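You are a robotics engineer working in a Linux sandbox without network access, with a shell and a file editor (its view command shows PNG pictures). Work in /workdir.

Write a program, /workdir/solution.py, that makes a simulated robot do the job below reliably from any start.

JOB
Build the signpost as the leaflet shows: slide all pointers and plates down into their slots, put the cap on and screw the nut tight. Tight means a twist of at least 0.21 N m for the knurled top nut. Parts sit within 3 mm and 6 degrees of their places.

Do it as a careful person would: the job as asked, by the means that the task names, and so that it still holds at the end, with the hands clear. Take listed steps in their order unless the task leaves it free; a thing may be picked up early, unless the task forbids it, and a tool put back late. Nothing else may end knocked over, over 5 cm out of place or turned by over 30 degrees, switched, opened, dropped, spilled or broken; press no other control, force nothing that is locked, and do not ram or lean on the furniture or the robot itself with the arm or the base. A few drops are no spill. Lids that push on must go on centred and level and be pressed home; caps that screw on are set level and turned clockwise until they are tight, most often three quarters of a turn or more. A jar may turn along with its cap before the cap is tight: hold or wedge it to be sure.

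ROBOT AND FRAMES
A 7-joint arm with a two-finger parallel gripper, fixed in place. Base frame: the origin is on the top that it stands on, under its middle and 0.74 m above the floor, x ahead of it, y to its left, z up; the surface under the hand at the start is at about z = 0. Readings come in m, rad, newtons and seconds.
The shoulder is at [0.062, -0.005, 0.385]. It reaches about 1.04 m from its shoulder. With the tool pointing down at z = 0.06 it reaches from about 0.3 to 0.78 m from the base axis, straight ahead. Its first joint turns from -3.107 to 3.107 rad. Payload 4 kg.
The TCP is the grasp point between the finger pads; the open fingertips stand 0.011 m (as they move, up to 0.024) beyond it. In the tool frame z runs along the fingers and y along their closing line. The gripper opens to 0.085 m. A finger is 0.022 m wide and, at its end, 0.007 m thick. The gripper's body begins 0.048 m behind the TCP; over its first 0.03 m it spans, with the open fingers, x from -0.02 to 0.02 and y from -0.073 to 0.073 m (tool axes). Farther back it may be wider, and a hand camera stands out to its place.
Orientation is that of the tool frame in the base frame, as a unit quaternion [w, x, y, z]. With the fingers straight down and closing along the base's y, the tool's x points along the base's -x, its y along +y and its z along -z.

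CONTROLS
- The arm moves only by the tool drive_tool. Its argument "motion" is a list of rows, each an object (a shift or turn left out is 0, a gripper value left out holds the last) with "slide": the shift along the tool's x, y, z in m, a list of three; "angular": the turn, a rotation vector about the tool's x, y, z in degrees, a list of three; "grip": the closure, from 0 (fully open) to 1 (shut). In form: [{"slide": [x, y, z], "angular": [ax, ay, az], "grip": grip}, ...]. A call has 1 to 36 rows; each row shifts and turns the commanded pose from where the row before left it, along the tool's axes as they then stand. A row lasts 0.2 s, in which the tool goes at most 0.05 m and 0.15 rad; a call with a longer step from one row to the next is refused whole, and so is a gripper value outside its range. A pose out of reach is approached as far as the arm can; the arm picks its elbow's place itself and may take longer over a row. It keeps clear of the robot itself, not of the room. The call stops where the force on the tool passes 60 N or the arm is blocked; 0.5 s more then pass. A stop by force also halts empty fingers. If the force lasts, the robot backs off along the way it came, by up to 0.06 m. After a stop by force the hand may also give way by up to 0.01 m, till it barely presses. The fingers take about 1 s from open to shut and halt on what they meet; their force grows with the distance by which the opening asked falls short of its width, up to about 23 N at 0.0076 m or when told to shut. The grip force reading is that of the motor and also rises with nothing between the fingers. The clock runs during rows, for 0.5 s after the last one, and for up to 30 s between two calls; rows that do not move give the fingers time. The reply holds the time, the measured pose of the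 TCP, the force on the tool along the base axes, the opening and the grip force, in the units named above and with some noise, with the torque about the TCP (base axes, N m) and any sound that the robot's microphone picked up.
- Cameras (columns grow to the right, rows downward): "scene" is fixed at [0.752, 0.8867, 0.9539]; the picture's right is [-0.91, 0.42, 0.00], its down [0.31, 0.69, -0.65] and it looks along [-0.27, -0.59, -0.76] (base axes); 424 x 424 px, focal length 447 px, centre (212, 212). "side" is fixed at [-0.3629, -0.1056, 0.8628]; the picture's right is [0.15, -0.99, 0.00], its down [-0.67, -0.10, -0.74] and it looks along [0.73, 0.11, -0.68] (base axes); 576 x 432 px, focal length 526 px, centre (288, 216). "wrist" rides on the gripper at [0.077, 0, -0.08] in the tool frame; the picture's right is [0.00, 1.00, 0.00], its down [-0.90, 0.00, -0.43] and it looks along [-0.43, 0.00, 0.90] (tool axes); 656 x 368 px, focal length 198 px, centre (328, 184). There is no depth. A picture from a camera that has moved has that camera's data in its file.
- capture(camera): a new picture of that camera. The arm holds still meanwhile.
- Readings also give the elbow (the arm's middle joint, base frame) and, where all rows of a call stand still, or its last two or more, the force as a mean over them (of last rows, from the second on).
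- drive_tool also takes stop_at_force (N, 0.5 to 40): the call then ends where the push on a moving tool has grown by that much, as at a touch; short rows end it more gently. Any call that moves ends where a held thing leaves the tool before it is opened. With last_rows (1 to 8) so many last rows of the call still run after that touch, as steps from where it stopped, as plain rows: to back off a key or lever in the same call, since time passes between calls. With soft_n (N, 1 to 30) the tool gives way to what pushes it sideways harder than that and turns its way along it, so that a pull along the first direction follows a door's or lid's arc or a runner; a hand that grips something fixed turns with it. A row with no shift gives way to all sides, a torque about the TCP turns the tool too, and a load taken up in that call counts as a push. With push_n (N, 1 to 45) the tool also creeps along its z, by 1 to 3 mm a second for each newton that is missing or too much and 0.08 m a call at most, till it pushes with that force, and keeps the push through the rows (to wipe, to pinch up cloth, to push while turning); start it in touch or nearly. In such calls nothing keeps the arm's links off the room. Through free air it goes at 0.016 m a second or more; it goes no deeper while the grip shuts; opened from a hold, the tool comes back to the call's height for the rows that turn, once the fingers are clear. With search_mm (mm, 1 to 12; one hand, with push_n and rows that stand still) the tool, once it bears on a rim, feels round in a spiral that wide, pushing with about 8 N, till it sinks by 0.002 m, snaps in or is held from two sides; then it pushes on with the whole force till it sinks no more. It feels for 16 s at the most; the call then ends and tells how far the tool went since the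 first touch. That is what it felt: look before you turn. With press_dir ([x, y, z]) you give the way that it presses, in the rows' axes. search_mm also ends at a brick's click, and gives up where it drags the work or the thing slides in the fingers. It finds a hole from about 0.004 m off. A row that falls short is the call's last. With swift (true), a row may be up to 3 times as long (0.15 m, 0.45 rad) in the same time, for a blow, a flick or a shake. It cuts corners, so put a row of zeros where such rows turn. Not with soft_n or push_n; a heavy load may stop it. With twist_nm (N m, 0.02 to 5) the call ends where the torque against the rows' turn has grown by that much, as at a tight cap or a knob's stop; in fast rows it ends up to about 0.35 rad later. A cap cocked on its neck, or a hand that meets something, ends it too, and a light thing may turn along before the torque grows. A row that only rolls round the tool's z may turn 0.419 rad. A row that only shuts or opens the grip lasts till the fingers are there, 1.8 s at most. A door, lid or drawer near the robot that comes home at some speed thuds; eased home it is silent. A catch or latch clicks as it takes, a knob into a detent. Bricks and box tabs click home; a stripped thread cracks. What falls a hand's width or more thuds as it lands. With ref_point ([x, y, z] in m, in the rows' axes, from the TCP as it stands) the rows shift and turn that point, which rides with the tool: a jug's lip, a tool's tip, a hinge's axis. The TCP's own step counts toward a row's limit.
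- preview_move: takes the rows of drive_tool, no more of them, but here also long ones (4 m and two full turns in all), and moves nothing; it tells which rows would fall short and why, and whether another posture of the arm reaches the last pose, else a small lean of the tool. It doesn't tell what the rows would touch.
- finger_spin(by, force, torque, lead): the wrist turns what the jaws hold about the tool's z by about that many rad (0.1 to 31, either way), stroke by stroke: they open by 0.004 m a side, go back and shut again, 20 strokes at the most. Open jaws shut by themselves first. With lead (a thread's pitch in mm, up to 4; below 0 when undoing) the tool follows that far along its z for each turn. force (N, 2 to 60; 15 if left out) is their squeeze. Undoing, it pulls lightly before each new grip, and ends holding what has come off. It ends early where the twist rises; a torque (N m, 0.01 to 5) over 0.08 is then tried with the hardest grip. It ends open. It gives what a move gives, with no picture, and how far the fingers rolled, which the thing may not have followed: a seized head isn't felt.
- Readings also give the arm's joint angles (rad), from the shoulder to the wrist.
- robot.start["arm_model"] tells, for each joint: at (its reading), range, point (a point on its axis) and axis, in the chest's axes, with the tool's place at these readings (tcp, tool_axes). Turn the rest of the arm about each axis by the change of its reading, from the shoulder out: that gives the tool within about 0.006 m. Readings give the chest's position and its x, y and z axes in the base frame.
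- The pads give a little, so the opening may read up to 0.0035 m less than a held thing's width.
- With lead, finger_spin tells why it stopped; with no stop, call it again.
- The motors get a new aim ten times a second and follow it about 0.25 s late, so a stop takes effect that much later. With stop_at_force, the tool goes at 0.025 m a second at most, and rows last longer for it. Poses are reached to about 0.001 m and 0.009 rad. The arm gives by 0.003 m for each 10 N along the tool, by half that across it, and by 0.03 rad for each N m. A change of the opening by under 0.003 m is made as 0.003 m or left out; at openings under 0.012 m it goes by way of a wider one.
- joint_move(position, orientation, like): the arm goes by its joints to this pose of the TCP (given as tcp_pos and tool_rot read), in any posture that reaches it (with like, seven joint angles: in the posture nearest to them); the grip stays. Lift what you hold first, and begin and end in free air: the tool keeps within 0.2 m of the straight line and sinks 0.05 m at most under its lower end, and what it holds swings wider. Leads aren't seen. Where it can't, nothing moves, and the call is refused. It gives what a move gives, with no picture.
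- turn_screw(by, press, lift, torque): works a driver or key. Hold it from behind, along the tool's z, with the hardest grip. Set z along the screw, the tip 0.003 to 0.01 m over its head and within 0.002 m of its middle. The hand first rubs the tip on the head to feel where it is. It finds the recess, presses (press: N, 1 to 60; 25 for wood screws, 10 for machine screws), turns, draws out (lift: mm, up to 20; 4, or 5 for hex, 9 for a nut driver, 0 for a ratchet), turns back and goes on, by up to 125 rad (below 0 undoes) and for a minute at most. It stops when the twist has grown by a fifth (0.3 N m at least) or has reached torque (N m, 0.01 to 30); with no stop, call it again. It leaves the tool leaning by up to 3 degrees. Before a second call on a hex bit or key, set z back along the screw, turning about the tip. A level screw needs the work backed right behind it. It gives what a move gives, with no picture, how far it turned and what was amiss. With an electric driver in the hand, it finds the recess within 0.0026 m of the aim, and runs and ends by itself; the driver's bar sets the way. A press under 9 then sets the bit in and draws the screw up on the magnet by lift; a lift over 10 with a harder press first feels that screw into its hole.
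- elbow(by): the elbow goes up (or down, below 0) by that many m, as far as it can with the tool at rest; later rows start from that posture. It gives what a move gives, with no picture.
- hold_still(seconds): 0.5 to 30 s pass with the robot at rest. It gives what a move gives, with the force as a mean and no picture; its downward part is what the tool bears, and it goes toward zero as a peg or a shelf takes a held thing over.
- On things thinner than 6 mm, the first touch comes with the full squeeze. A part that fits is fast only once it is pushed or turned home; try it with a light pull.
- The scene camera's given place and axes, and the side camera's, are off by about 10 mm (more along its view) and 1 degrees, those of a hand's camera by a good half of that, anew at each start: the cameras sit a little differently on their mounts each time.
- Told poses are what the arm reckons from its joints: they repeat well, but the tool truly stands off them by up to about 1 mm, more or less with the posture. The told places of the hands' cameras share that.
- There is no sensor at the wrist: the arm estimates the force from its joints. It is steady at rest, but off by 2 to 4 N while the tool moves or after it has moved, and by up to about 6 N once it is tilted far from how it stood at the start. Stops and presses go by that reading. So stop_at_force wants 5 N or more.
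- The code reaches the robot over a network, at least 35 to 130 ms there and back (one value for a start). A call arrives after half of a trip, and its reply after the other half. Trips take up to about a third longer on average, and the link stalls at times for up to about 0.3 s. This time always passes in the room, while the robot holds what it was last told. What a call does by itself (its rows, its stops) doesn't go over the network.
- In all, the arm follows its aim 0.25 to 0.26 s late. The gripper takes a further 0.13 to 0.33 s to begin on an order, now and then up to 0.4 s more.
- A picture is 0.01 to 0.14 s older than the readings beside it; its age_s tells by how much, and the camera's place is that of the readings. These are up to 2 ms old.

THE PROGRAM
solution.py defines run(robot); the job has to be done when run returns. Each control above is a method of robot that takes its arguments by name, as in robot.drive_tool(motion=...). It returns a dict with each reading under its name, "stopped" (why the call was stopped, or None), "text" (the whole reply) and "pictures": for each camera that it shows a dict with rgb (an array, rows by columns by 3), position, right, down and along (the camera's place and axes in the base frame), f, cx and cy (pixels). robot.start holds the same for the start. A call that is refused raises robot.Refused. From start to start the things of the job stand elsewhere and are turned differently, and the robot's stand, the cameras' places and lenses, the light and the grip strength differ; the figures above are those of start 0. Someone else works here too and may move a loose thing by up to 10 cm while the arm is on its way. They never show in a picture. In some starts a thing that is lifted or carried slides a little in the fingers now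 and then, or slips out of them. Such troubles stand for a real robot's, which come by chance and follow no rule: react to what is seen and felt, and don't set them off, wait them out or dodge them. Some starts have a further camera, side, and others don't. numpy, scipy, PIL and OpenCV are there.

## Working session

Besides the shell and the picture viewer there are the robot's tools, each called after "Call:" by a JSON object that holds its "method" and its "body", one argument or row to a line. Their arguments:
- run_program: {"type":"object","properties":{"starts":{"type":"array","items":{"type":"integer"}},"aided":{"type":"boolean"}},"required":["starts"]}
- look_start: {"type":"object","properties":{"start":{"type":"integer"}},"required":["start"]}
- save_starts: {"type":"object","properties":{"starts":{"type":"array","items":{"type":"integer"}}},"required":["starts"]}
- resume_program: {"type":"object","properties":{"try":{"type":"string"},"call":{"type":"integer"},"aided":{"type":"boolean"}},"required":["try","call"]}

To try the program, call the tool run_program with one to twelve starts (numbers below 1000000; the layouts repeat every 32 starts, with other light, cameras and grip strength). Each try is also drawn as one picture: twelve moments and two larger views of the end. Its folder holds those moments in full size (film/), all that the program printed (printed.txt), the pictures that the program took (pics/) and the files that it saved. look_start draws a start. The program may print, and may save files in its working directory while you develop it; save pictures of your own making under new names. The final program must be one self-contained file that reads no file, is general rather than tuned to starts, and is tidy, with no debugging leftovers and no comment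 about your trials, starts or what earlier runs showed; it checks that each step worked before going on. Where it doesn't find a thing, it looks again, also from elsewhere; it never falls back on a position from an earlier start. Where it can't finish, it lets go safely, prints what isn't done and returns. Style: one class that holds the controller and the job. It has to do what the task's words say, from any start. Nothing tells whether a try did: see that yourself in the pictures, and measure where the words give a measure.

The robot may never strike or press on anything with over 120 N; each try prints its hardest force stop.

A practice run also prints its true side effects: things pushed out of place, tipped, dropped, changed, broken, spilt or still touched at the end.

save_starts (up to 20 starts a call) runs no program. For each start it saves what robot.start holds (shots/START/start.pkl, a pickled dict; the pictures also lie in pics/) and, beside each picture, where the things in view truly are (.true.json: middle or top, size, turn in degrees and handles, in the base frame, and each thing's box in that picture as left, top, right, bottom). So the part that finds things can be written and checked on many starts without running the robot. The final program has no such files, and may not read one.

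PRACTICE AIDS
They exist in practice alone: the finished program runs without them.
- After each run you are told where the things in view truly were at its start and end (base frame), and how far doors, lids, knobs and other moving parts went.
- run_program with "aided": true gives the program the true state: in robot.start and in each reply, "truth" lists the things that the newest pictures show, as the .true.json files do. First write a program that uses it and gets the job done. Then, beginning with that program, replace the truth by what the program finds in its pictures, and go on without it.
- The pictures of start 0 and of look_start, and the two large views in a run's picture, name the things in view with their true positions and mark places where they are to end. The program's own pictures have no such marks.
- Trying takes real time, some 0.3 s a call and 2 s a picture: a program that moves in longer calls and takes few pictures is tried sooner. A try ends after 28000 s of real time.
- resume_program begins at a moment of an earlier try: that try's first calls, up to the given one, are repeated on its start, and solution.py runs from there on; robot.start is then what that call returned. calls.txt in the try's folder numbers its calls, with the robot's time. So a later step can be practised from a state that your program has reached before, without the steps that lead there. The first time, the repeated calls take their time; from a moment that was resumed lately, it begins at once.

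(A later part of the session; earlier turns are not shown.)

```bash
cd /workdir && cat src/d_arm.py src/e_ctrl.py
```

```text
# ---------------------------------------------------------------- the arm

def arm_model(start):
    """The joints' axes at the start's readings, in the base frame, and what the closed-form solver needs."""
    told = start['arm_model']
    chest = frame(start['chest axes'], start['chest position'])
    axes = unit(np.array(told['axis']) @ chest[:3, :3].T)
    arm = SimpleNamespace(at=np.array(told['at']), limits=np.array(told['range']), points=apply(chest, told['point']),
                          axes=axes, cross=np.array([np.cross(np.eye(3), a) for a in axes]),
                          tool=chest @ frame(told['tool_axes'], told['tcp']))
    tool, joints, _ = forward(arm, np.zeros(7))
    arm.shoulder = np.r_[joints[0, 0, :2], joints[0, 1, 2]]
    arm.upper, arm.fore, arm.hand = np.diff(np.r_[joints[0, [1, 3, 5], 2], tool[0, 2, 3]])
    arm.upright = tool[0, :3, :3]
    return arm


def forward(arm, angles):
    """For rows of joint angles: the tool's poses, and the joints' points and axes."""
    change = np.atleast_2d(angles) - arm.at
    moved = np.tile(np.eye(4), (len(change), 1, 1))
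    points, axes = np.empty((2, len(change), 7, 3))
    for j, (point, cross) in enumerate(zip(arm.points, arm.cross)):
        points[:, j] = moved[:, :3, :3] @ point + moved[:, :3, 3]
        axes[:, j] = moved[:, :3, :3] @ arm.axes[j]
        angle = change[:, j, None, None]
        moved[:, :3, :3] = moved[:, :3, :3] @ (np.eye(3) + np.sin(angle) * cross + (1 - np.cos(angle)) * cross @ cross)
        moved[:, :3, 3] = points[:, j] - moved[:, :3, :3] @ point
    return moved @ arm.tool, points, axes


def settle(arm, poses, angles, steps=8):
    """The joint angles near the given ones that reach the poses, and by how far they miss."""
    angles = np.atleast_2d(angles).copy()
    for _ in range(steps):
        tool, points, axes = forward(arm, angles)
        twist = Rotation.from_matrix(poses[..., :3, :3] @ tool[:, :3, :3].transpose(0, 2, 1)).as_rotvec()
        error = np.c_[poses[..., :3, 3] - tool[:, :3, 3], 0.3 * twist]
        rates = np.concatenate([np.cross(axes, tool[:, None, :3, 3] - points), 0.3 * axes], 2)
        pull = np.linalg.solve(rates.transpose(0, 2, 1) @ rates + 1e-4 * np.eye(6), error[..., None])
        angles += np.clip((rates @ pull)[..., 0], -0.3, 0.3)
    return angles, np.linalg.norm(error, axis=1)


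def postures(arm, poses, swivel):
    """Closed-form joint angles with the elbow swung out of the vertical by swivel, leaving out the small
    offsets of the links. The wrist always bends the same way. Rows out of reach have a straight elbow."""
    reach = poses[:, :3, 3] - arm.hand * poses[:, :3, 2] - arm.shoulder
    length = np.linalg.norm(reach, axis=1)
    way = unit(reach)
    above = unit(UP - way * way[:, 2:])
    lift = np.arccos(np.clip((arm.upper ** 2 + length ** 2 - arm.fore ** 2) / (2 * arm.upper * length), -1, 1))
    aside = np.cos(swivel) * above + np.sin(swivel) * np.cross(way, above)
    upper = np.cos(lift)[:, None] * way + np.sin(lift)[:, None] * aside
    ahead = np.where((upper[:, :2] * way[:, :2]).sum(1) < 0, -1, 1)
    first, second = np.arctan2(ahead * upper[:, 1], ahead * upper[:, 0]), ahead * np.arccos(upper[:, 2].clip(-1, 1))
    fore = Rotation.from_euler('ZY', np.c_[first, second]).inv().apply(unit(reach - arm.upper * upper))
    third, fourth = -np.arctan2(fore[:, 1], fore[:, 0]), np.arccos(fore[:, 2].clip(-1, 1))
    elbow = Rotation.from_euler('ZY', np.c_[first, second]) * Rotation.from_euler('ZY', np.c_[-third, fourth])
    wrist = elbow.inv().as_matrix() @ poses[:, :3, :3] @ arm.upright.T
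    return np.c_[first, second, third, fourth, -np.arctan2(wrist[:, 1, 2], wrist[:, 0, 2]),
                 np.arccos(wrist[:, 2, 2].clip(-1, 1)), -np.arctan2(wrist[:, 2, 1], -wrist[:, 2, 0])]


def strain(arm, angles):
    """How awkward postures are: 0 well inside the joints' ranges, infinite outside them."""
    room = np.minimum(angles - arm.limits[:, 0] - [0, 0, 0, 0.17, 0, 0, 0], arm.limits[:, 1] - angles)
    return np.where(room.min(-1) > 0.03, (np.maximum(0, 1 - room / 0.4) ** 2).sum(-1), np.inf)


def box(pose, low, high):
    """An obstacle: the box from low to high (mm) in the frame of the pose."""
    low, high = np.array(low) / 1000, np.array(high) / 1000
    return SimpleNamespace(local=inverse(pose @ shift(*(low + high) / 2)), half=(high - low) / 2)


def gaps(balls, boxes):
    """For rows of balls: each row's least gap to any of the boxes, up to FAR."""
    def distance(points, obstacle):
        out = np.abs(apply(obstacle.local, points)) - obstacle.half
        return np.sqrt((np.maximum(out, 0) ** 2).sum(-1)) + np.minimum(out.max(-1), 0)
    middle = balls[..., :3].mean(1)
    size = (np.linalg.norm(balls[..., :3] - middle[:, None], axis=2) + balls[..., 3]).max(1)
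    least = np.full(len(balls), FAR)
    for obstacle in boxes:
        near = distance(middle, obstacle) - size < least
        if near.any():
            least[near] = np.minimum(least[near], (distance(balls[near, :, :3], obstacle) - balls[near, :, 3]).min(1))
    return least


def carried(poses, balls):
    """Balls of the tool frame, placed at each of the poses."""
    centres = apply_each(poses, balls[:, :3])
    return np.concatenate([centres, np.broadcast_to(balls[:, 3:], (*centres.shape[:2], 1))], 2)


def arm_balls(points):
    """The arm as balls, from its joints' points; the first six are the upper arm and the elbow."""
    links = [(1, 3, s, 0.058) for s in (0.2, 0.36, 0.52, 0.68, 0.84)] + [(3, 5, 0, 0.072)]
    links += [(3, 5, s, 0.052) for s in (0.2, 0.4, 0.6, 0.8)] + [(5, 6, 0, 0.057)]
    links += [(5, 6, s, 0.045) for s in (0.25, 0.5, 0.75)]
    a, b, share, radius = np.array(links).T
    centres = points[:, a.astype(int)] * (1 - share[:, None]) + points[:, b.astype(int)] * share[:, None]
    return np.concatenate([centres, np.broadcast_to(radius[:, None], (*centres.shape[:2], 1))], 2)


FAR = 0.08
ROBOT_STAND = [box(np.eye(4), (-105, -145, 0), (120, 225, 103)), box(np.eye(4), (-85, 145, 0), (-15, 215, 1500))]
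ROBOT_COLUMN = box(np.eye(4), (5, -55, 0), (115, 55, 440))
TABLE = box(np.eye(4), (-3000, -3000, -1000), (3000, 3000, 0))


def stance_costs(kind):
    """For each stance and hold: what it costs to set the part down so from that hold."""
    holds, costs = HOLDS[kind], []
    for stance, cost in STANCES[kind]:
        gap = np.zeros(len(holds.gape))
        for gape in np.unique(holds.gape):
            rows = holds.gape == gape
            gap[rows] = gaps(carried(stance @ holds.grip[rows], hand_balls(gape)), [TABLE])
        slant = np.arccos(-(stance @ holds.grip)[:, 2, 2].clip(-1, 1))
        costs.append(np.where((gap > 0.001) & (slant < 1.65), cost + 0.3 * slant, np.inf))
    return np.array(costs)


SETTING_DOWN = {kind: stance_costs(kind) for kind in STANCES}


# ---------------------------------------------------------------- the controller and the job

BACK = 0.05                     # the hand's straight way to a part and away from it
LIFT = 0.045                    # a part's straight way up from the table
HOVER = 0.03                    # and down to the post
ENGAGED = 0.04                  # a T that is this deep in its slot slides on by itself
STRAIGHT_WRIST = 0.2            # rad; with its wrist straighter than this, a pose does not fix the arm's posture
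DOUBTFUL = 0.25                 # a likeness that is worth a closer look
REGRASP = 4                     # what setting a part down to grasp it anew counts among the costs

Setback = RuntimeError          # a step did not work: the job looks again and takes another go at it


class SignpostBuilder:
    """The controller and the job."""

    def __init__(self, robot):
        self.robot = robot
        self.arm = arm_model(robot.start)
        self.chance = np.random.default_rng(0)
        self.read(robot.start)
        self.aim = self.tool                    # the commanded pose
        self.mount = None                       # the hand camera's pose in the tool frame
        self.post = None
        self.room = [TABLE]                     # what never moves, as boxes
        self.things = {}                        # where the other things were last seen
        self.done = []
        self.on_post = None                     # the part that went to the post and is yet to be checked there
        self.held = None                        # the part in the hand, and its hold
        self.hold = None
        self.grasped = None                     # its pose in the tool frame at the grasp, and as last measured
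        self.in_hand = None

    # ------------------------------------------------------------ moving

    def read(self, reply):
        w, x, y, z = reply['tool_rot']
        self.tool = frame(Rotation.from_quat([x, y, z, w]).as_matrix().T, reply['tcp_pos'])
        self.angles = np.array(reply['joint angles'])
        self.opening = reply['width']
        self.reply = reply
        return reply

    def drive(self, poses, step=0.02, **options):
        """Go straight from pose to pose. Tells why the arm stopped short, or None."""
        rows, at = [], self.aim
        for goal in poses:
            change = step_of(inverse(at) @ goal)
            count = int(np.ceil(max(np.linalg.norm(change[:3]) / step, np.linalg.norm(change[3:]) / 0.1, 1)))
            rows += [at @ nudge(change * (k + 1) / count) for k in range(count)]
            at = goal
        for first in range(0, len(rows), 36):
            part = rows[first:first + 36]
            steps = [step_of(inverse(a) @ b) for a, b in zip([self.aim] + part, part)]
            motion = [{'slide': s[:3].tolist(), 'angular': np.degrees(s[3:]).tolist()} for s in steps]
            stopped = self.read(self.robot.drive_tool(motion=motion, **options))['stopped']
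            if stopped or np.abs(step_of(inverse(part[-1]) @ self.tool) / [1, 1, 1, 8, 8, 8]).max() > 0.006:
                self.aim = self.tool
                return stopped or 'it fell short'
            self.aim = part[-1]
        return None

    def move(self, *poses, **options):
        """Drive through free air."""
        stopped = self.drive(poses, **options)
        if stopped:
            raise Setback(f'the arm stopped: {stopped}')

    def set_fingers(self, opening):
        self.read(self.robot.drive_tool(motion=[{'grip': float(np.clip(1 - opening / 0.085, 0, 1))}]))

    def obstacles(self, without=(), things=None):
        boxes = list(self.room)
        if self.post is not None and 'leaflet' not in self.things:
            boxes.append(box(self.post, (-650, 100, 0), (650, 440, 275)))
        for name, pose in (self.things if things is None else things).items():
            if name != self.held and name not in without:
                fall = pose[2, 3] - seat_of(name)[2, 3] if name == self.on_post else 0      # it may yet slide down
                boxes += [box(shift(z=-down) @ pose, *bounds) for bounds in BULK[kind_of(name)]
                          for down in np.linspace(0, fall, int(abs(fall) / 0.02 + 1.9))]
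        return boxes

    def own_balls(self):
        """The hand and its load as balls in the tool frame."""
        balls = hand_balls(self.opening)
        return np.vstack([balls, carried(self.in_hand[None], BALLS[kind_of(self.held)])[0]]) if self.held else balls

    def arm_gap(self, angles, boxes, balls):
        """The least gap of the arm's links to the boxes, and of the hand's balls to the arm itself."""
        tool, points, _ = forward(self.arm, angles)
        links, hand = arm_balls(points), carried(tool, balls[::3])
        own = np.linalg.norm(hand[:, :, None, :3] - links[:, None, :9, :3], axis=3)
        own = (own - hand[:, :, None, 3] - links[:, None, :9, 3]).min((1, 2))
        return np.min([gaps(links[:, :10], boxes + ROBOT_STAND), gaps(links[:, 10:], boxes + ROBOT_STAND),
                       gaps(links[:, 6:], [ROBOT_COLUMN]), own], 0)

    @staticmethod
    def hand_gap(poses, boxes, balls):
        return gaps(carried(poses, balls), boxes + ROBOT_STAND + [ROBOT_COLUMN])

    def room_at(self, poses):
        """The gap that the arm, the hand and its load would keep to everything at these poses close by."""
        boxes, balls = self.obstacles(), self.own_balls()
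        angles, miss = settle(self.arm, poses, np.tile(self.angles, (len(poses), 1)))
        gap = np.minimum(self.hand_gap(poses, boxes, balls), self.arm_gap(angles, boxes, balls))
        return np.where((miss < 1e-3) & np.isfinite(strain(self.arm, angles)), gap, -1)

    def posture_costs(self, chains):
        """For chains of tool poses that are driven in one posture: all postures' joint angles, and their costs."""
        angles, costs = [], []
        for swivel in (0, 0.35, -0.35, 0.7, -0.7):
            chain = postures(self.arm, chains.reshape(-1, 4, 4), swivel).reshape(*chains.shape[:2], 7)
            jump = np.abs(np.diff(chain, axis=1, prepend=chain[:, :1])).max((1, 2))
            angles.append(chain)
            costs.append(np.where(jump < 1.2, strain(self.arm, chain).max(1), np.inf)
                         + abs(swivel) + 2 * (chain[..., 5].min(1) < STRAIGHT_WRIST))
        return np.stack(angles, 1), np.stack(costs, 1)

    def reach_costs(self, chains, costs):
        """The costs of the chains with that of their best posture, not yet minding what the arm may meet."""
        costs = np.array(costs, float)
        open_ = np.isfinite(costs)
        if open_.any():
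            costs[open_] += self.posture_costs(chains[open_])[1].min(1)
        return costs

    def choose(self, chains, costs, boxes, balls, travel_cost=0.1):
        """The cheapest chain of tool poses that the arm can follow: its index and first joint angles, or None."""
        indices = np.flatnonzero(np.isfinite(costs))
        if not len(indices):
            return None
        angles, extra = self.posture_costs(chains[indices])
        total = extra + np.asarray(costs)[indices, None] + travel_cost * np.abs(angles[:, :, 0] - self.angles).max(2)
        order = np.argsort(total, axis=None)[:min(np.isfinite(total).sum(), 1200)]
        for first in range(0, len(order), 40):
            index, posture = np.unravel_index(order[first:first + 40], total.shape)
            exact, miss = settle(self.arm, chains[indices[index]].reshape(-1, 4, 4), angles[index, posture].reshape(-1, 7))
            fine = (miss < 5e-4) & np.isfinite(strain(self.arm, exact)) & (self.arm_gap(exact, boxes, balls) > 0.008)
            for k in np.flatnonzero(fine.reshape(len(index), -1).all(1)):
                return indices[index[k]], exact[k * chains.shape[1]]
        return None

    def route(self, goal, detour):
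        """Joint angles to pass, from where the arm is to the goal, that keep it and its load clear of everything.
        detour rules out the plain ways."""
        boxes, balls = self.obstacles(), self.own_balls()
        ends = np.array([self.angles, goal])

        def gaps_at(angles):
            tool = forward(self.arm, angles)[0]
            return tool[:, :3, 3], np.c_[self.hand_gap(tool, boxes, balls), self.arm_gap(angles, boxes, balls)]
        end_places, end_gaps = gaps_at(ends)

        def free(a, b):
            count = int(np.abs((b - a) * [3, 3, 2, 2, 1.2, 1.2, 0.6]).sum() / 0.08) + 2
            places, found = gaps_at(np.linspace(a, b, count))
            away = np.linalg.norm(places[:, None] - end_places, axis=2, keepdims=True)
            needed = np.maximum(end_gaps, [0, -0.008]) - 0.003 + 0.1 * away
            return (found >= np.minimum(needed.min(1), 0.025)).all()

        def raised(angles, height):
            pose = forward(self.arm, angles)[0][0]
            outward = np.linalg.norm(pose[:2, 3]) - np.clip(np.linalg.norm(pose[:2, 3]), 0.4, 0.55)
            pose[:3, 3] += height * (UP - 1.5 * outward * unit(pose[:3, 3] * [1, 1, 0]))
            return np.clip(settle(self.arm, pose, angles, 5)[0][0], *(self.arm.limits + [0.05, -0.05]).T)

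        if not detour and free(*ends):
            return [goal]
        first, last = ([end] + [r for r in (raised(end, h) for h in (0.06, 0.12, 0.2, 0.3))
                                if r[5] > STRAIGHT_WRIST and free(end, r)] for end in ends)
        for _, i, j in sorted((i + j, i, j) for i in range(len(first)) for j in range(len(last)))[1:]:
            if not detour and free(first[i], last[j]):
                return [first[i]][:i] + [last[j]][:j] + [goal]
        for attempt in range(150):
            via = (first[-1] + last[-1]) / 2 + self.chance.normal(size=7) * (0.15 + attempt * 0.006)
            if (np.isfinite(strain(self.arm, via)) and via[5] > STRAIGHT_WRIST
                    and free(first[-1], via) and free(via, last[-1])):
                return first[1:][-1:] + [via] + last[1:][-1:] + [goal]
        return None

    def swing(self, pose, angles):
        """Take the arm by its joints to the pose, in this posture. Tells whether the robot took the order."""
        x, y, z, w = Rotation.from_matrix(pose[:3, :3]).as_quat().tolist()
        try:
            reply = self.robot.joint_move(position=pose[:3, 3].tolist(), orientation=[w, x, y, z], like=angles.tolist())
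        except self.robot.Refused:
            return False
        self.read(reply)
        self.aim = self.tool if reply['stopped'] else pose
        if reply['stopped']:
            raise Setback(f'the arm stopped: {reply["stopped"]}')
        return True

    def travel(self, pose, corners):
        """Bring the tool to the pose, by way of these joint angles. Tells whether it got there."""
        for corner in corners:
            count = int(np.abs((corner - self.angles) * [1, 1, 1, 1, 0.7, 0.7, 0.4]).max() / 0.9) + 1
            for angles in np.linspace(self.angles, corner, count + 1)[1:-1]:
                if abs(angles[5]) > STRAIGHT_WRIST:
                    self.swing(forward(self.arm, angles)[0][0], angles)
            if not self.swing(pose if corner is corners[-1] else forward(self.arm, corner)[0][0], corner):
                return False
        return True

    def get_clear(self):
        """Draw the hand up or back until it is in free air."""
        for _ in range(6):
            ways = np.array([self.aim, shift(z=0.025) @ self.aim, self.aim @ shift(z=-0.025)])
            gap = self.hand_gap(ways, self.obstacles(), self.own_balls())
            if gap[0] > 0.001:
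                return
            self.drive([ways[1 + gap[1:].argmax()]], step=0.01, stop_at_force=10)

    def go_to_best(self, chains, costs, travel_cost=0.1):
        """Travel to the start of the cheapest of these chains that the arm can get to and follow. Gives its index."""
        costs = np.array(costs, float)
        self.get_clear()
        for _ in range(8):
            choice = self.choose(chains, costs, self.obstacles(), self.own_balls(), travel_cost)
            if choice is None:
                break
            index, goal = choice
            for detour in (False, True):
                corners = self.route(goal, detour)
                if corners is None:
                    break
                if self.travel(chains[index, 0], corners):
                    return index
            costs[index] = np.inf
        raise Setback('no clear way for the arm')

    def go_to_free(self, poses, costs):
        clear = self.hand_gap(poses, self.obstacles(), self.own_balls()) > 0.025
        return self.go_to_best(poses[:, None], np.where(clear, costs, np.inf), 0.3)
```

```bash
cd /workdir && cat src/f_look.py
```

```text
    # ------------------------------------------------------------ looking

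    def look(self):
        """A picture of the hand's camera."""
        view = make_view(self.robot.capture(camera='wrist')['pictures']['wrist'])
        if self.mount is None:
            self.mount = inverse(self.tool) @ view.pose
        view.tool, view.pose = self.tool, self.tool @ self.mount
        links = arm_balls(forward(self.arm, self.angles)[1])[0, :10]
        paint(view.clear, view, [apply(view.tool, part) for part in finger_outlines(self.opening)]
              + [ball[:3] + ball[3] * grid_of(*[(0.8, 0.8)] * 3) for ball in links], 0)
        view.clear = cv2.erode(view.clear, np.ones((5, 5)) if self.post is not None else np.ones((25, 25)))
        return view

    def look_at(self, target, distance, dislike=None):
        """A picture of the target from about that distance. dislike gives a cost for each place of the camera."""
        eyes, costs = [], []
        for side, slant, stretch in product(range(0, 360, 20), (12, 25, 38, 50, 62), (1, 1.3, 1.7)):
            eyes.append(shift(*target) @ turn('z', side) @ turn('y', slant) @ shift(z=distance * stretch))
            costs.append(slant / 40 + 3 * (stretch - 1))
        eyes = np.array(eyes)
        costs = costs + (dislike(eyes[:, :3, 3]) if dislike else np.zeros(len(eyes)))
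        rolls = np.array([turn('x', 180) @ turn('z', roll) @ turn('x', -17) for roll in range(30, 360, 60)])
        poses = (eyes[:, None] @ rolls @ inverse(self.mount)).reshape(-1, 4, 4)
        self.go_to_free(poses, np.repeat(costs, len(rolls)) + np.arccos(-poses[:, 2, 2].clip(-1, 1)))
        return self.look()

    def look_closely(self, name, pose, earlier=(), from_the_side=False):
        """A picture that shows the thing's face unhidden, from another side than the earlier pictures."""
        shape, (length, _), _, _ = KINDS[kind_of(name)]
        middle, marks = middle_of(name, pose), apply(pose, shape.core[::3])
        face = {'pointer': pose[:3, 1], 'plate': pose[:3, 0]}.get(kind_of(name), UP)
        one_sided = name == 'house name plate' and face[2] > -0.5 and not any(
            apply(inverse(pose), view.pose[:3, 3])[0] > 0.05 for view in earlier)
        screens = [(POST, self.post), (ROBOT, np.eye(4))]
        screens += [(KINDS[kind_of(n)][0], p) for n, p in self.things.items() if n != name and n in STEPS]

        def dislike(eyes):
            ways = unit(eyes - middle)
            hidden = [np.any([blocked(s, p, eye, marks, 0.99) for s, p in screens], 0).mean() for eye in eyes]
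            same = sum(np.maximum(0, 1 - np.linalg.norm(ways - unit(v.pose[:3, 3] - middle), axis=1) / 0.9)
                       for v in earlier)
            facing = ways @ face if one_sided else np.abs(ways @ face)
            return (6 * np.array(hidden) + 4 * np.maximum(0, 0.55 - facing) + 4 * same
                    + 6 * from_the_side * ways[:, 2])
        return self.look_at(middle, 0.17 + 0.35 * length, dislike)

    def find_post(self):
        """Find the post, tell its front by the slots, and learn on it how the hand's camera truly sits."""
        views = [make_view(self.robot.capture(camera='scene')['pictures']['scene']), self.look()]
        roll = -np.sign(self.angles[6] + 1e-3) * np.radians(100)
        for _ in range(3):
            for place, votes in post_sites(views):
                if votes > 0.4 or (len(views) == 4 and votes > 0.05):
                    try:
                        return self.inspect_post(place)
                    except Setback:
                        self.room = [TABLE]
            angles = np.r_[self.angles[:6], np.clip(self.angles[6] + roll, -2.8, 2.8)]
            self.travel(forward(self.arm, angles)[0][0], [angles])
            views.append(self.look())
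        raise Setback('the post was not found')

    def over_post(self, place, height, degrees):
        """Take the upright hand over a place, with its camera on the side of one of these bearings."""
        poses = np.array([shift(*place[:2], height) @ turn('z', d) @ shift(x) @ turn('x', 180)
                          for x in (-0.02, 0.01) for d in degrees])
        self.go_to_free(poses, np.repeat([0, 0.5], len(degrees)))
        return self.look()

    def inspect_post(self, place):
        self.room = [TABLE, box(shift(*place), (-70, -70, 0), (70, 70, 255))]
        views = [self.over_post(place, 0.34, range(0, 360, 20))]
        post, match = post_in(views[0], shift(*place), 0.045, range(0, 360, 5))
        if match < 0.3:
            raise Setback('no post here')
        bearing = heading(self.aim)
        for offset in sorted((90, 180, 270), reverse=bool(self.angles[6] > 0)):
            with suppress(Setback):
                views.append(self.over_post(post[:2, 3], 0.305, bearing + offset + np.array([0, 10, -10])))
        views.append(self.over_post(post[:2, 3], 0.42, heading(self.aim) + np.array([0, 15, -15])))
        mount, post, match = calibrate(views, self.mount, post, rough=True)
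        if match < 0.35:
            raise Setback('no post here')
        self.mount, self.post = mount, post
        wall = box(post, (-2000, 1000 * BENCH[1] - 10, 0), (2000, 1000, 2000))
        self.room = [TABLE, wall] + [box(post, *bounds) for bounds in BULK['post']]
        return views

    def refine_post(self, views):
        """Slanted views of the post's top settle what the upright ones leave open."""
        top, slanted = apply(self.post, [0, 0, POST_TOP]), []
        for side in (30, 150, 270):
            wanted = apply(self.post @ shift(z=POST_TOP) @ turn('z', side) @ turn('y', 55), 0.13 * UP)
            slanted.append(self.look_at(top, 0.13, lambda eyes: 40 * np.linalg.norm(eyes - wanted, axis=1)))
        self.mount, self.post, _ = calibrate(views + slanted, self.mount, self.post, rough=False)

    def table_only(self, views, but):
        """The views with all blanked out that is known not to be the thing asked for, or a base of it."""
        for shape, pose in ((ROBOT, np.eye(4)), (POST, self.post), (POST_FOOT, self.post)):
            views = without(views, shape, pose)
        if but == 'leaflet':
            return views
        views = without(views, BENCH_TOP, self.post, outside=True)
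        bases = {'plate': ['rack', 'stand'], 'rack': []}.get(kind_of(but), ['rack'])
        for name, pose in self.things.items():
            if name not in (but, self.held) and kind_of(name) not in bases:
                views = without(views, KINDS[kind_of(name)][0], pose)
        return views

    def expected(self, name):
        """Poses where the thing is likely to be: where it was, or for a plate beside the other one."""
        if name in self.things:
            return [self.things[name]]
        beside = self.things.get('snowflake plate')
        return [beside @ shift(y=y) for y in (0.09, -0.09)] if name == 'house name plate' and beside is not None else []

    def stand_under_plates(self):
        """The stand shows too little of itself while the plates are in it, but they tell where it is."""
        plates = [self.things.get(name) for name in STEPS if kind_of(name) == 'plate']
        if all(pose is not None and pose[2, 3] > 0.04 for pose in plates):
            a, b = (pose[:2, 3] + 0.0055 * pose[:2, 0] for pose in plates)
            if np.linalg.norm(a - b) < 0.12:
                return shift(*(a + b) / 2) @ turn('z', np.degrees(np.arctan2(*(a - b)[::-1])))
        return None

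    def search(self, name, views):
        """The thing's likeness in these views and its pose. The place where it is expected has the first say."""
        if name == 'plate stand' and self.stand_under_plates() is not None:
            return 1, self.stand_under_plates()
        views, finds = self.table_only(views, name), []

        def weighed(score, pose):
            if name == 'brown pointer' and pose is not None:    # the wooden stands look much like it, but for its words
                score = min(score, 0.7) * (0.3 + 0.85 * ramp(legibility(views, name, pose).max(), 0.3, 0.65))
            return score, pose

        for pose in self.expected(name):
            site = shift(*middle_of(name, pose)[:2]) @ turn('z', heading(pose) + 90 * (kind_of(name) == 'plate'))
            finds += [weighed(*polish(views, name, pose)), weighed(*place_at(views, name, site, self.chance))]
        score, pose = best_of(finds)
        bar = score + 0.3 * (score > DOUBTFUL)
        for site in sites(views, name, self.post, 6 if name == 'brown pointer' else 3) if bar < 0.7 else []:
            found = weighed(*place_at(views, name, site, self.chance))
            if found[0] > bar:
                bar, (score, pose) = found[0], found
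        if pose is not None and kind_of(name) in ('pointer', 'plate', 'cap') and self.right_way_up(name, views, pose) < 0:
            pose = turned_over(name, pose)
        return score, pose

    def right_way_up(self, name, views, pose):
        """How strongly its looks, or else where it was before, say that a part's top is where this pose has it."""
        likely = pose[2, 2]
        for last in self.expected(name):        # a sign that topples falls with its top away from where it stood
            likely += pose[:3, 2] @ (last[:3, 2] + 10 * (middle_of(name, pose) - middle_of(name, last)) * [1, 1, 0])
        if kind_of(name) == 'pointer':
            up, down = legibility(views, name, pose).T
            return np.maximum(up, down) ** 2 @ (up - down) + 0.01 * likely
        if kind_of(name) == 'cap':
            rims = [explained(view, CAP_RIM, pose)[0] - explained(view, CAP_RIM, turned_over(name, pose))[0]
                    for view in views if np.linalg.norm(view.pose[:3, 3] - pose[:3, 3]) < 0.33]
            return sum(rims) + 3 * likely
        return 0.005 * likely + (top_heaviness(views, pose) if name == 'house name plate' else 0)

    def survey(self, views, names):
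        """Look over the table's four quarters and note where these things are. Gives those that are in doubt."""
        views, doubtful = list(views), []
        marks = apply(self.post, lattice((-300, 300), (-170, 130), [0])) + self.chance.uniform(-0.04, 0.04, 3) * [1, 1, 0]
        for mark in sorted(marks, key=lambda m: np.arctan2(m[1], m[0]) * np.sign(-self.tool[1, 3])):
            with suppress(Setback):
                views.append(self.look_at(mark, 0.42))
        for name in names:
            self.things.pop(name, None)
            score, pose = self.search(name, views)
            if score > (0.05 if name in STEPS else DOUBTFUL):
                self.things[name] = pose
            if score < 0.5:
                doubtful.append(name)
        return doubtful

    def locate(self, name):
        """Measure a thing's pose from close by, and look for it if it is not where it was. Gives the pictures."""
        earlier = []
        for _ in range(6):
            if name not in self.things:
                self.survey(earlier, [name])
                continue
            before = self.things[name]
            views = [self.look_closely(name, before, earlier[-1:])]
            views.append(self.look_closely(name, before, views))
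            earlier += views
            score, pose = self.search(name, views)
            if score > 0.37 and np.linalg.norm(middle_of(name, pose) - middle_of(name, before)) < 0.05:
                self.things[name] = pose
                self.check_neighbours(name, views)
                return views
            if score <= 0.37:                   # it may have been moved between the two pictures
                score, pose = self.search(name, views[1:])
            if score > 0.37:
                self.things[name] = pose
            else:
                self.survey(earlier, [name])
        self.things.pop(name, None)
        raise Setback(f'the {name} was not found')

    def check_neighbours(self, name, views):
        """Correct the places of the loose things round a part, where its pictures show them elsewhere."""
        for other in STEPS:
            if other not in (name, *self.done) and other in self.things:
                if np.linalg.norm(middle_of(other, self.things[other]) - middle_of(name, self.things[name])) < 0.16:
                    there, _ = polish(self.table_only(views, other), other, self.things[other])
                    score, pose = self.search(other, views) if there < 0.3 else (0, None)
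                    if score > 0.5:
                        self.things[other] = pose

    def gauge(self):
        """Measure how the held part sits between the fingers, against three different backgrounds."""
        start, views = self.aim, [self.look()]
        for side in (1, -1):
            aside = np.array([shift(z=0.008) @ start @ shift(0.4 * side * y, side * y) for y in (0.035, 0.02, 0.008, 0)])
            self.move(aside[np.minimum(self.room_at(aside), 0.008).argmax()])
            views.append(self.look())
        self.move(start)
        self.check_grip()
        match, pose = between_fingers(views, self.mount, self.held, self.grasped)
        if match > 0.3:
            self.in_hand = pose

    def sight_post(self, view):
        """By how much this picture shows the post shifted: the arm's own small errors differ with its posture."""
        screens = [(KINDS[kind_of(self.held)][0], view.tool @ self.in_hand)]
        screens += [(KINDS[kind_of(name)][0], self.things[name]) for name in self.done]
        seen = fit(POST, self.post, [view], np.array([0.0006, 0.0006, 0, 0, 0, 0]), (2.5, 1.5, 1.2),
                   pair=lambda *given: sharp_edges(*given, screens))
        return seen[:3, 3] - self.post[:3, 3]

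    def height_on_post(self, name):
        """How far above its seat the part shows, or None if it isn't on the post."""
        shape, seat = KINDS[kind_of(name)][0], self.post @ seat_of(name)
        heights = np.arange(-0.003, rise_of(name), 0.001)
        poses, views = np.array([shift(z=h) @ seat for h in heights]), []
        for _ in range(3):
            views.append(self.look_closely(name, seat, views, from_the_side=True))
            scores = (contrast(views[-1:], shape, colour_of(name), seat, poses)
                      + edge_match(views[-1], shape, seat, poses, [(POST, self.post)]))
            if scores.max() > 0.55:
                return heights[scores.argmax()]
        return None
```

```bash
cd /workdir && cat src/g_job.py
```

```text
    # ------------------------------------------------------------ planning

    def pick_costs(self, name, pose, boxes):
        """For each hold on the part at this pose: the tool's poses before, at and after the grasp, and a cost."""
        kind = kind_of(name)
        holds = HOLDS[kind]
        at = pose @ holds.tipped @ holds.grip
        tips = np.array([(x, y, 1) for x in (-0.011, 0.011) for y in (-0.5, 0.5)])
        tips = tips * np.c_[np.ones(len(at)), holds.width + 0.01, fingertip(holds.width)][:, None]
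        lift = np.maximum(0, 0.0005 - at[:, 2, 3] - (tips @ at[:, 2, :3, None])[..., 0].min(1))
        at[:, 2, 3] += lift
        costs = np.where(lift <= holds.spare + 0.001, holds.cost + 80 * lift, np.inf)
        costs[holds.tipped[:, 2, 2] < 1] += np.inf if pose[2, 2] < 0.95 else 3 * (pose[2, 3] > 0.036)
        itself = [box(pose, *bounds) for bounds in BULK[kind]]
        others = [b for b in boxes if b is not TABLE]
        for gape in np.unique(holds.gape):
            rows = np.flatnonzero((holds.gape == gape) & np.isfinite(costs))
            if len(rows):
                balls, shut = hand_balls(gape), hand_balls(holds.width[rows[0]])
                gap = np.min([self.hand_gap(at[rows] @ shift(z=-back), others, balls) for back in (0, 0.025, BACK)]
                             + [self.hand_gap(shift(z=up) @ at[rows], others, shut) for up in (0, LIFT)]
                             + [gaps(carried(at[rows], balls[PAD_BALLS:]), [TABLE] + itself) + 0.001,
                                gaps(carried(at[rows], balls[:PAD_BALLS]), [TABLE] + itself) + 0.006], 0)
                costs[rows] += np.where(gap > 0.002, 3 * np.maximum(0, 1 - gap / 0.012) ** 2, np.inf)
        return np.stack([at @ shift(z=-BACK), at, shift(z=LIFT) @ at], 1), costs

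    def sight_cost(self, kind, grip):
        """How badly the hand's camera sees, in this grip, the T that has to go into the slot."""
        if kind in ('cap', 'nut'):
            return 0
        camera = grip @ self.mount
        ends = apply(inverse(camera), [(0.004 + 0.005 * (kind == 'plate'), 0, UNDERSIDE[kind] * s) for s in (1, -1)])
        angles = np.degrees(np.arctan2(ends[:, 1], ends[:, 2]))
        ahead = camera[0, 3]
        edge_on = (-0.013 if kind == 'pointer' else -0.006) < ahead < 0.022
        if edge_on or angles.min() < -38 or angles.max() > (6 if kind == 'pointer' else 28):
            return np.inf
        if kind == 'plate':
            return abs(ahead) / 0.1
        return abs(ahead + 0.03) / 0.04 + (ahead > 0) + (max(0, grip[0, 3] - 0.04) / 0.03) ** 1.5

    def ways_in(self, name, grips, gape):
        """Chains of tool poses that take the part down the post in these grips: the chains, their costs,
        the grip and the seat of each, and how far above that seat the hand lets go."""
        kind, rise = kind_of(name), rise_of(name)
        turns = {'cap': range(0, 360, 90), 'nut': range(0, 360, 30)}.get(kind, [0])
        shorts = [s for s in (0, 0.012, 0.025, 0.05, 0.075, 0.1, 0.125) if s == 0 or s < rise - ENGAGED]
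        ways = list(product(range(len(grips)), [seat_of(name) @ turn('z', t) for t in turns], shorts))
        chains = np.array([[shift(z=h) @ self.post @ seat @ grips[k] for h in (rise + HOVER, rise, short, short)]
                           for k, seat, short in ways])
        chains[:, 3] = chains[:, 3] @ shift(z=-BACK)
        boxes, balls = self.obstacles([name]), hand_balls(gape)
        gap = np.min([self.hand_gap(chains[:, k], boxes, balls[PAD_BALLS:]) for k in range(4)]
                     + [self.hand_gap(chains[:, 2], boxes, balls[:PAD_BALLS]) + 0.003], 0)
        costs = np.array([15 * short + 0.3 * (short > 0) + (short > rise - 0.055 > 0) for _, _, short in ways])
        return chains, np.where(gap > 0.004, costs + np.maximum(0, 1 - gap / 0.012), np.inf), ways

    def working_costs(self, name):
        """For each hold: how much more than in the best one it costs to fit the part to the post in it."""
        holds = HOLDS[kind_of(name)]
        rows = np.flatnonzero(holds.fits)
        chains, costs, ways = self.ways_in(name, holds.grip[rows], holds.gape[rows[0]])
        owners = np.array([way[0] for way in ways])
        sight = np.array([self.sight_cost(kind_of(name), grip) for grip in holds.grip[rows]])
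        costs = self.reach_costs(chains, costs + sight[owners])
        boxes, balls = self.obstacles([name]), hand_balls(holds.gape[rows[0]])
        best = np.full(len(holds.fits), np.inf)
        for k, row in enumerate(rows):
            choice = self.choose(chains, np.where(owners == k, costs, np.inf), boxes, balls, 0)
            if choice:
                best[row] = costs[choice[0]]
        return best - min(best.min(), 100)

    def with_sign(self, names):
        """The things as they will stand once these parts are on the post."""
        return {**self.things, **{name: self.post @ seat_of(name) for name in names}}

    def ease_of(self, name, things):
        """How well the part can be picked up among these things: 2 well, 1 just, 0 not."""
        boxes = self.obstacles([name], things)
        chains, costs = self.pick_costs(name, things[name], boxes)
        costs += SETTING_DOWN[kind_of(name)].min(0)
        for ease, limit in ((2, 5), (1, np.inf)):
            if self.choose(chains, np.where(costs < limit, costs, np.inf), boxes, hand_balls(0.05), 0):
                return ease
        return 0

    def in_the_way(self, name):
        """A loose part that bars the way to this one, or that this one would land on or shut in; else None."""
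        loose = [other for other in STEPS if other not in (name, *self.done) and other in self.things]
        ease = {other: self.ease_of(other, self.things) for other in loose}
        after = self.with_sign([name])
        fall = [box(shift(z=up) @ after[name], *bounds) for up in (0, 0.05) for bounds in BULK[kind_of(name)]]
        for other in loose:
            under = gaps(carried(self.things[other][None], BALLS[kind_of(other)]), fall)[0] < 0.012
            if under or self.ease_of(other, after) < ease[other]:
                return self.barring(other) or other
        return self.barring(name)

    def barring(self, name):
        """A loose part that has to go before this one can be picked up, or None."""
        if name not in self.things or self.ease_of(name, self.things):
            return None
        loose = [other for other in STEPS if other not in (name, *self.done) and other in self.things]
        loose.sort(key=lambda other: np.linalg.norm(middle_of(other, self.things[other]) - middle_of(name, self.things[name])))
        for gone in [[other] for other in loose] + [loose]:
            if self.ease_of(name, {other: pose for other, pose in self.things.items() if other not in gone}):
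                return next((other for other in gone if self.ease_of(other, self.things)), None)
        return None

    def parking_costs(self, name, worth):
        """Ways to set the held part down where it can be taken up well, given the cost of each hold from then on:
        chains of tool poses, their costs, and the part's poses."""
        kind, grip = kind_of(name), inverse(self.in_hand)
        holds, stance = HOLDS[kind], STANCES[kind][SETTING_DOWN[kind][:, self.hold].argmin()][0]
        now = [b for b in self.obstacles() if b is not TABLE]
        others = now + self.obstacles(things=self.with_sign(list(STEPS)[:list(STEPS).index(name)]))[1:]
        spots = apply(self.post, np.insert(grid_of((BENCH[0] - 0.12, 0.05), (BENCH[1] - 0.12, 0.05)), 2, 0, axis=1))
        spots = spots[np.abs(np.linalg.norm(spots, axis=1) - 0.52) < 0.24]
        poses = np.array([shift(*spot) @ turn('z', t) @ stance for spot in spots for t in range(0, 360, 30)])
        room = self.hand_gap(poses, others, BALLS[kind])
        poses, room = poses[room > 0.025], room[room > 0.025]
        at = poses @ grip
        chains = np.stack([shift(z=LIFT) @ at, at, at @ shift(z=-BACK)], 1)
        gap = np.min([self.hand_gap(chains[:, k], now, hand_balls(holds.gape[self.hold])) for k in range(3)], 0)
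        way = np.linalg.norm(at[:, :3, 3] - self.tool[:3, 3], axis=1)
        costs = self.reach_costs(chains, np.where(gap > 0.012, 2 * (1 - room / FAR) + way, np.inf))
        worth = worth + self.pick_costs(name, shift(0.6) @ stance, [])[1]
        rows = np.argsort(worth)[:np.isfinite(worth).sum()]
        again = np.full(len(poses), 30.0)
        for row in [*rows[:10], *rows[10:66:7]]:
            at = poses @ holds.grip[row]
            clear = np.isfinite(costs) & (self.hand_gap(at, others, hand_balls(holds.gape[row])) > 0.015)
            again = np.minimum(again, self.reach_costs(np.stack([at @ shift(z=-BACK), at], 1),
                                                       np.where(clear, worth[row], np.inf)))
        return chains, costs + again, poses

    def hold_costs(self, name):
        """For each hold: what it costs from there to the post, with or without a new grasp on the way."""
        working = self.working_costs(name)
        return np.minimum(working, REGRASP + SETTING_DOWN[kind_of(name)].min(0)), working

    # ------------------------------------------------------------ handling

    def check_grip(self):
        """Make sure that the part is still between the fingers."""
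        name, width = self.held, HOLDS[kind_of(self.held)].width[self.hold]
        if not 0.5 * width < self.opening < width + 0.004 or self.opening < width - 0.006:
            if name != self.on_post:
                last = self.tool @ self.in_hand
                self.things[name] = shift(*middle_of(name, last)[:2]) @ turn('z', heading(last)) @ KINDS[kind_of(name)][3][0].pose
            self.held = None
            raise Setback(f'the {name} is not in the hand')

    def pick(self, name, views, extra):
        """Grasp and lift the part, in the best hold by its own cost and the extra one."""
        kind = kind_of(name)
        holds, shape = HOLDS[kind], KINDS[kind][0]
        chains, costs = self.pick_costs(name, self.things[name], self.obstacles([name]))
        choice = self.choose(chains, costs + extra, self.obstacles(), hand_balls(0.05))
        if choice is None:
            if self.barring(name) is None:
                self.drag(name)
            raise Setback(f'no hold on the {name} was in reach')
        self.set_fingers(holds.gape[choice[0]])
        hold = self.go_to_best(chains, np.where(holds.gape == holds.gape[choice[0]], costs + extra, np.inf))
        last = self.table_only([self.look()], name)
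        pose = polish(self.table_only(views, name) + last, name, self.things[name])[1]
        if best_views(last, shape, pose, 1) and likeness(last, shape, colour_of(name), pose) < 0.15:
            raise Setback(f'the {name} has been moved')
        self.things[name] = pose
        before, at, lifted = self.pick_costs(name, pose, self.obstacles([name]))[0][hold]
        self.move(before)
        stopped = self.drive([at], step=0.005, stop_at_force=8)
        if stopped and np.linalg.norm(self.tool[:3, 3] - at[:3, 3]) > 0.003:
            self.drive([before])
            raise Setback(f'the hand met something on its way to the {name}')
        self.set_fingers(0)
        self.held, self.hold = name, hold
        self.grasped = self.squared(inverse(self.tool) @ pose @ holds.tipped[hold], inverse(holds.grip[hold]))
        self.in_hand = self.grasped
        try:
            self.check_grip()
        except Setback:
            self.things[name] = pose
            self.set_fingers(holds.gape[hold])
            self.drive([before])
            raise
        self.move(lifted, step=0.008, stop_at_force=15)
        self.check_grip()

    @staticmethod
    def squared(in_hand, nominal):
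        """The pose in the hand once the pads have centred the part and turned it parallel to themselves."""
        step = step_of(in_hand @ inverse(nominal))
        return nudge(step * [1, 0, 1, 0, 1, 0]) @ nominal

    def drag(self, name):
        """Press the shut fingers on a part that no hold can reach, and draw it along the table to where one can."""
        kind, pose, boxes = kind_of(name), self.things[name], self.obstacles([name])
        others, middle = [b for b in boxes if b is not TABLE], middle_of(name, pose)
        top = (carried(pose[None], BALLS[kind])[0] @ [0, 0, 1, 1]).max()
        spots = [middle + x * pose[:3, 0] for x in ((0, -0.085, 0.06, 0.085) if kind == 'pointer' else (0,))]
        hands = np.array([turn('z', side) @ turn('y', 180 + lean) @ turn('z', roll) @ shift(z=-fingertip(0))
                          for side, lean, roll in product(range(0, 360, 30), (0, 25), range(0, 360, 90)) if lean or not roll])
        chains, costs, ends = [], [], []
        for side, length in product(range(0, 360, 30), (0.03, 0.06, 0.09)):
            way = length * turn('z', side)[:3, 0]
            room = self.hand_gap(np.array([shift(*share * way) @ pose for share in (0, 0.3, 0.6, 1)]), others, BALLS[kind])
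            if room.min() < min(room[0], 0) - 0.002 or room[-1] < 0.003:
                continue
            ease = self.ease_of(name, {**self.things, name: shift(*way) @ pose})
            for spot in spots:
                if (spot - middle) @ way >= 0.6 * length * np.linalg.norm(spot - middle):   # it trails behind
                    path = np.array([shift(*(spot + share * way)[:2], top + up)
                                     for share, up in ((0, 0.03), (0, 0), (0.5, 0), (1, 0), (1, 0.03))])
                    chains += list(path @ hands[:, None])
                    costs += list(10 * length - 3 * ease - 20 * room[-1] + 5 * hands[:, 2, 2])
                    ends += [shift(*way) @ pose] * len(hands)
        if not chains:
            return
        chains = np.array(chains)
        gap = np.min([self.hand_gap(chains[:, k], others, hand_balls(0)) for k in range(5)], 0)
        self.set_fingers(0)
        index = self.go_to_best(chains, np.where(gap > 0.004, costs + np.maximum(0, 1 - gap / 0.012), np.inf))
        self.drive([shift(z=-top) @ chains[index, 1]], step=0.003, stop_at_force=6)
        self.drive([ends[index] @ inverse(pose) @ self.aim], step=0.005, push_n=7)
        self.things[name], self.aim = ends[index], self.tool
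        self.move(shift(z=0.04) @ self.aim)

    def let_go(self, pose):
        """Open the hand on a part that now rests at this pose, and draw back from it."""
        name = self.held
        self.set_fingers(HOLDS[kind_of(name)].gape[self.hold])
        self.things[name], self.held = pose, None
        self.move(self.aim @ shift(z=-BACK), step=0.01)

    def park(self):
        """Set the held part down on a free spot of the table."""
        chains, costs, poses = self.parking_costs(self.held, self.hold_costs(self.held)[0])
        pose = poses[self.go_to_best(chains, costs, 0.3)]
        self.gauge()
        at = pose @ inverse(self.in_hand)
        self.move(shift(z=0.03) @ at)
        if not self.drive([shift(z=0.005) @ at], step=0.004, stop_at_force=8):
            self.drive([shift(z=-0.0025) @ at], step=0.001, stop_at_force=5)
        self.check_grip()
        self.let_go(pose)

    def fetch(self, name):
        """Take the part in a hold that suits the post, setting it down to grasp it anew where that is needed."""
        for _ in range(5):
            costs, working = self.hold_costs(name)
            if self.held is None:
                self.pick(name, self.locate(name), costs)
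            if working[self.hold] < REGRASP + 1:
                return
            self.park()
        raise Setback(f'no good hold on the {name}')

    def make_way(self, name):
        """Move the parts that are in this one's way to free spots."""
        for _ in range(6):
            other = self.in_the_way(name)
            if other is None:
                return
            self.pick(other, self.locate(other), SETTING_DOWN[kind_of(other)].min(0))
            self.park()

    def feel_in(self, seat, depth):
        """Lower the held part by small steps, steered by eye and pressing only lightly, until it has gone in by
        that depth. Tells whether it has."""
        kind = kind_of(self.held)
        mouth, foot = shift(z=rise_of(self.held)) @ seat, shift(z=UNDERSIDE[kind])
        press = np.clip(0.085e-3 / max(abs(inverse(self.in_hand)[0, 3]), 0.01), 0.0012, 0.0017)
        sightings, lowest, stuck = [], np.inf, 0
        while stuck < 7:
            if len(sightings) < 3:
                sightings.append(self.sight_post(self.look()))
            goal = shift(*np.mean(sightings, 0)) @ self.post @ mouth @ foot
            error = step_of(inverse(goal) @ self.tool @ self.in_hand @ foot)
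            if error[2] < -depth:
                return True
            stuck = 0 if error[2] < lowest - 0.0004 else stuck + 1
            lowest = min(lowest, error[2])
            lead = (self.aim[:3, 3] - self.tool[:3, 3]) @ goal[:3, :3]
            change = -error * (1 if error[2] > 0.008 else 0.5)
            if error[2] < 0.002:
                change[:2] = np.clip(change[:2] + lead[:2], -0.001, 0.001) - lead[:2]
            change[2] = -lead[2] - max(press, 0.7 * (error[2] - 0.002))
            aim = goal @ nudge(change) @ inverse(goal) @ self.aim
            ring = [shift(*0.0003 * stuck * np.array([np.cos(a), np.sin(a)])) @ aim
                    for a in np.arange(8) * np.pi / 3] if stuck > 1 else []
            stopped = self.drive([*ring, aim], step=0.005, stop_at_force=15)
            self.check_grip()
            if stopped:
                break
        return False

    def over_seat(self, name, travel_cost):
        """Bring the held part over its place. Gives its seat, and how far above it the hand is to let go."""
        chains, costs, ways = self.ways_in(name, [inverse(self.in_hand)], HOLDS[kind_of(name)].gape[self.hold])
        _, seat, short = ways[self.go_to_best(chains, costs, travel_cost)]
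        return seat, NUT_START - NUT_SEAT if kind_of(name) == 'nut' else short

    def fit_in(self, name):
        """Take the held part to the post and slide it down as far as the hand can follow."""
        rise = rise_of(name)
        self.over_seat(name, 0.1)
        for _ in range(2):
            self.gauge()
            seat, short = self.over_seat(name, 1)

            def height():
                return (self.tool @ self.in_hand)[2, 3] - seat[2, 3]
            self.on_post, self.things[name] = name, shift(z=rise) @ self.post @ seat
            if self.feel_in(seat, rise - 0.002 if kind_of(name) == 'cap' else 0.005):
                self.drive([shift(z=short - height() - 0.001) @ self.aim], step=0.005, stop_at_force=7)
                self.check_grip()
                if height() < max(short + 0.004, rise - 0.055):
                    return self.let_go(shift(z=max(height(), 0)) @ self.post @ seat)
            self.move(shift(z=rise + HOVER - height()) @ self.aim, step=0.005)
            self.on_post = None
        self.park()
        raise Setback(f'the {name} would not go in')

    def press_down(self, name, height):
        """Push a part that hangs in its slot down with the shut fingers, close to the post."""
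        kind = kind_of(name)
        top = self.post @ seat_of(name) @ shift(z=-UNDERSIDE.get(kind) or 0.016)
        ways = list(product({'pointer': (0.024, 0.034, 0.045), 'plate': (0.0095,)}.get(kind, (0.018,)),
                            (-0.024, 0, 0.024) if kind == 'plate' else (0,), range(-20, 61, 10), range(0, 360, 90)))
        at = np.array([top @ shift(x, y) @ turn('y', 180 + lean) @ turn('z', roll) @ shift(z=-fingertip(0))
                       for x, y, lean, roll in ways])
        chains = np.stack([shift(z=height + 0.02) @ at, shift(z=height / 2) @ at, at], 1)
        gap = np.min([self.hand_gap(chains[:, k], self.obstacles([name]), hand_balls(0)) for k in range(3)], 0)
        costs = [30 * (x + abs(y)) + abs(lean) / 30 + (roll % 180 > 0) for x, y, lean, roll in ways]
        self.set_fingers(0)
        chain = chains[self.go_to_best(chains, np.where(gap > 0.003, costs, np.inf))]
        self.drive([shift(z=-0.002) @ chain[2]], step=0.005, stop_at_force=12)
        self.move(chain[0])

    def screw(self, height):
        """Turn the nut, which sits this far above the cap, on by some turns. Tells whether it has come tight."""
        level = NUT_SEAT + np.clip(height, 0, NUT_START - NUT_SEAT) + fingertip(0.03) + 0.005
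        at = np.array([self.post @ shift(z=level) @ turn('z', t) @ turn('x', 180) for t in range(0, 360, 15)])
        chains = np.stack([shift(z=BACK) @ at, at], 1)
        angles, costs = self.posture_costs(chains)
        self.set_fingers(HOLDS['nut'].gape[0])
        roll = np.abs(angles[np.arange(len(at)), costs.argmin(1), 0, 6])
        self.move(at[self.go_to_best(chains, roll)], step=0.008, stop_at_force=8)
        stopped = self.read(self.robot.finger_spin(by=15, torque=TWIST, lead=1000 * PITCH))['stopped']
        tight = 'torque asked' in (stopped or '')
        if tight:
            self.read(self.robot.finger_spin(by=0.5, torque=1.4 * TWIST, lead=1000 * PITCH))
        self.aim = self.tool
        self.set_fingers(HOLDS['nut'].gape[0])
        self.move(shift(z=BACK) @ self.aim)
        return tight

    def send_home(self, name):
        """Look how the part sits on the post, and press or screw it down until it is home."""
        loose = kind_of(name) == 'nut'
        for _ in range(8 if loose else 3):
            height = self.height_on_post(name)
            if height is None:
                self.on_post = None
                del self.things[name]
                raise Setback(f'the {name} is not on the post')
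            home = height < 0.0025 and not loose
            self.things[name][2, 3] = seat_of(name)[2, 3] + (0 if home else height)
            if home:
                self.on_post = None
                return
            if kind_of(name) == 'nut':
                loose = not self.screw(height)
            else:
                self.press_down(name, height)
        raise Setback(f'the {name} did not go home')

    # ------------------------------------------------------------ the job

    def get_bearings(self):
        """Find the post and everything round it."""
        views = self.find_post()
        doubtful = self.survey(views, SURVEY_ORDER)
        self.refine_post(views)
        for name in doubtful:
            if name in STEPS:
                with suppress(Setback):         # it may show once the parts round it are gone
                    self.locate(name)

    def build(self, name):
        """One part of the leaflet's steps."""
        if self.held not in (None, name):
            self.park()
        if self.on_post != name:
            if self.held is None:
                self.make_way(name)
            self.fetch(name)
            self.fit_in(name)
        self.send_home(name)
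        self.done.append(name)

    def recover(self):
        """After a setback: get the hand into free air, and see whether it still holds its part."""
        if self.held:
            with suppress(Setback):
                self.check_grip()
        if self.held and self.on_post:
            self.drive([shift(z=rise_of(self.held) + HOVER + seat_of(self.held)[2, 3] - (self.tool @ self.in_hand)[2, 3])
                        @ self.aim], step=0.005, stop_at_force=20)
            self.on_post = None
        else:
            ways = np.array([shift(z=0.03) @ self.aim, self.aim @ shift(z=-0.03)])
            self.drive([ways[self.hand_gap(ways, self.obstacles(), self.own_balls()).argmax()]], step=0.01, stop_at_force=10)

    def attempt(self, step, *given):
        """Take up to ten goes at a step. Tells whether one worked."""
        for _ in range(10):
            try:
                step(*given)
                return True
            except (Setback, self.robot.Refused) as setback:
                self.report(setback)
                self.recover()
        return False

    def report(self, setback):
        print(f'Setback: {setback}.')

    def work(self):
        if not (self.attempt(self.get_bearings) and all(self.attempt(self.build, name) for name in STEPS)):
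            self.attempt(lambda: self.held and self.park())
            print('Not done:', ', '.join(name for name in STEPS if name not in self.done))


def run(robot):
    SignpostBuilder(robot).work()
```

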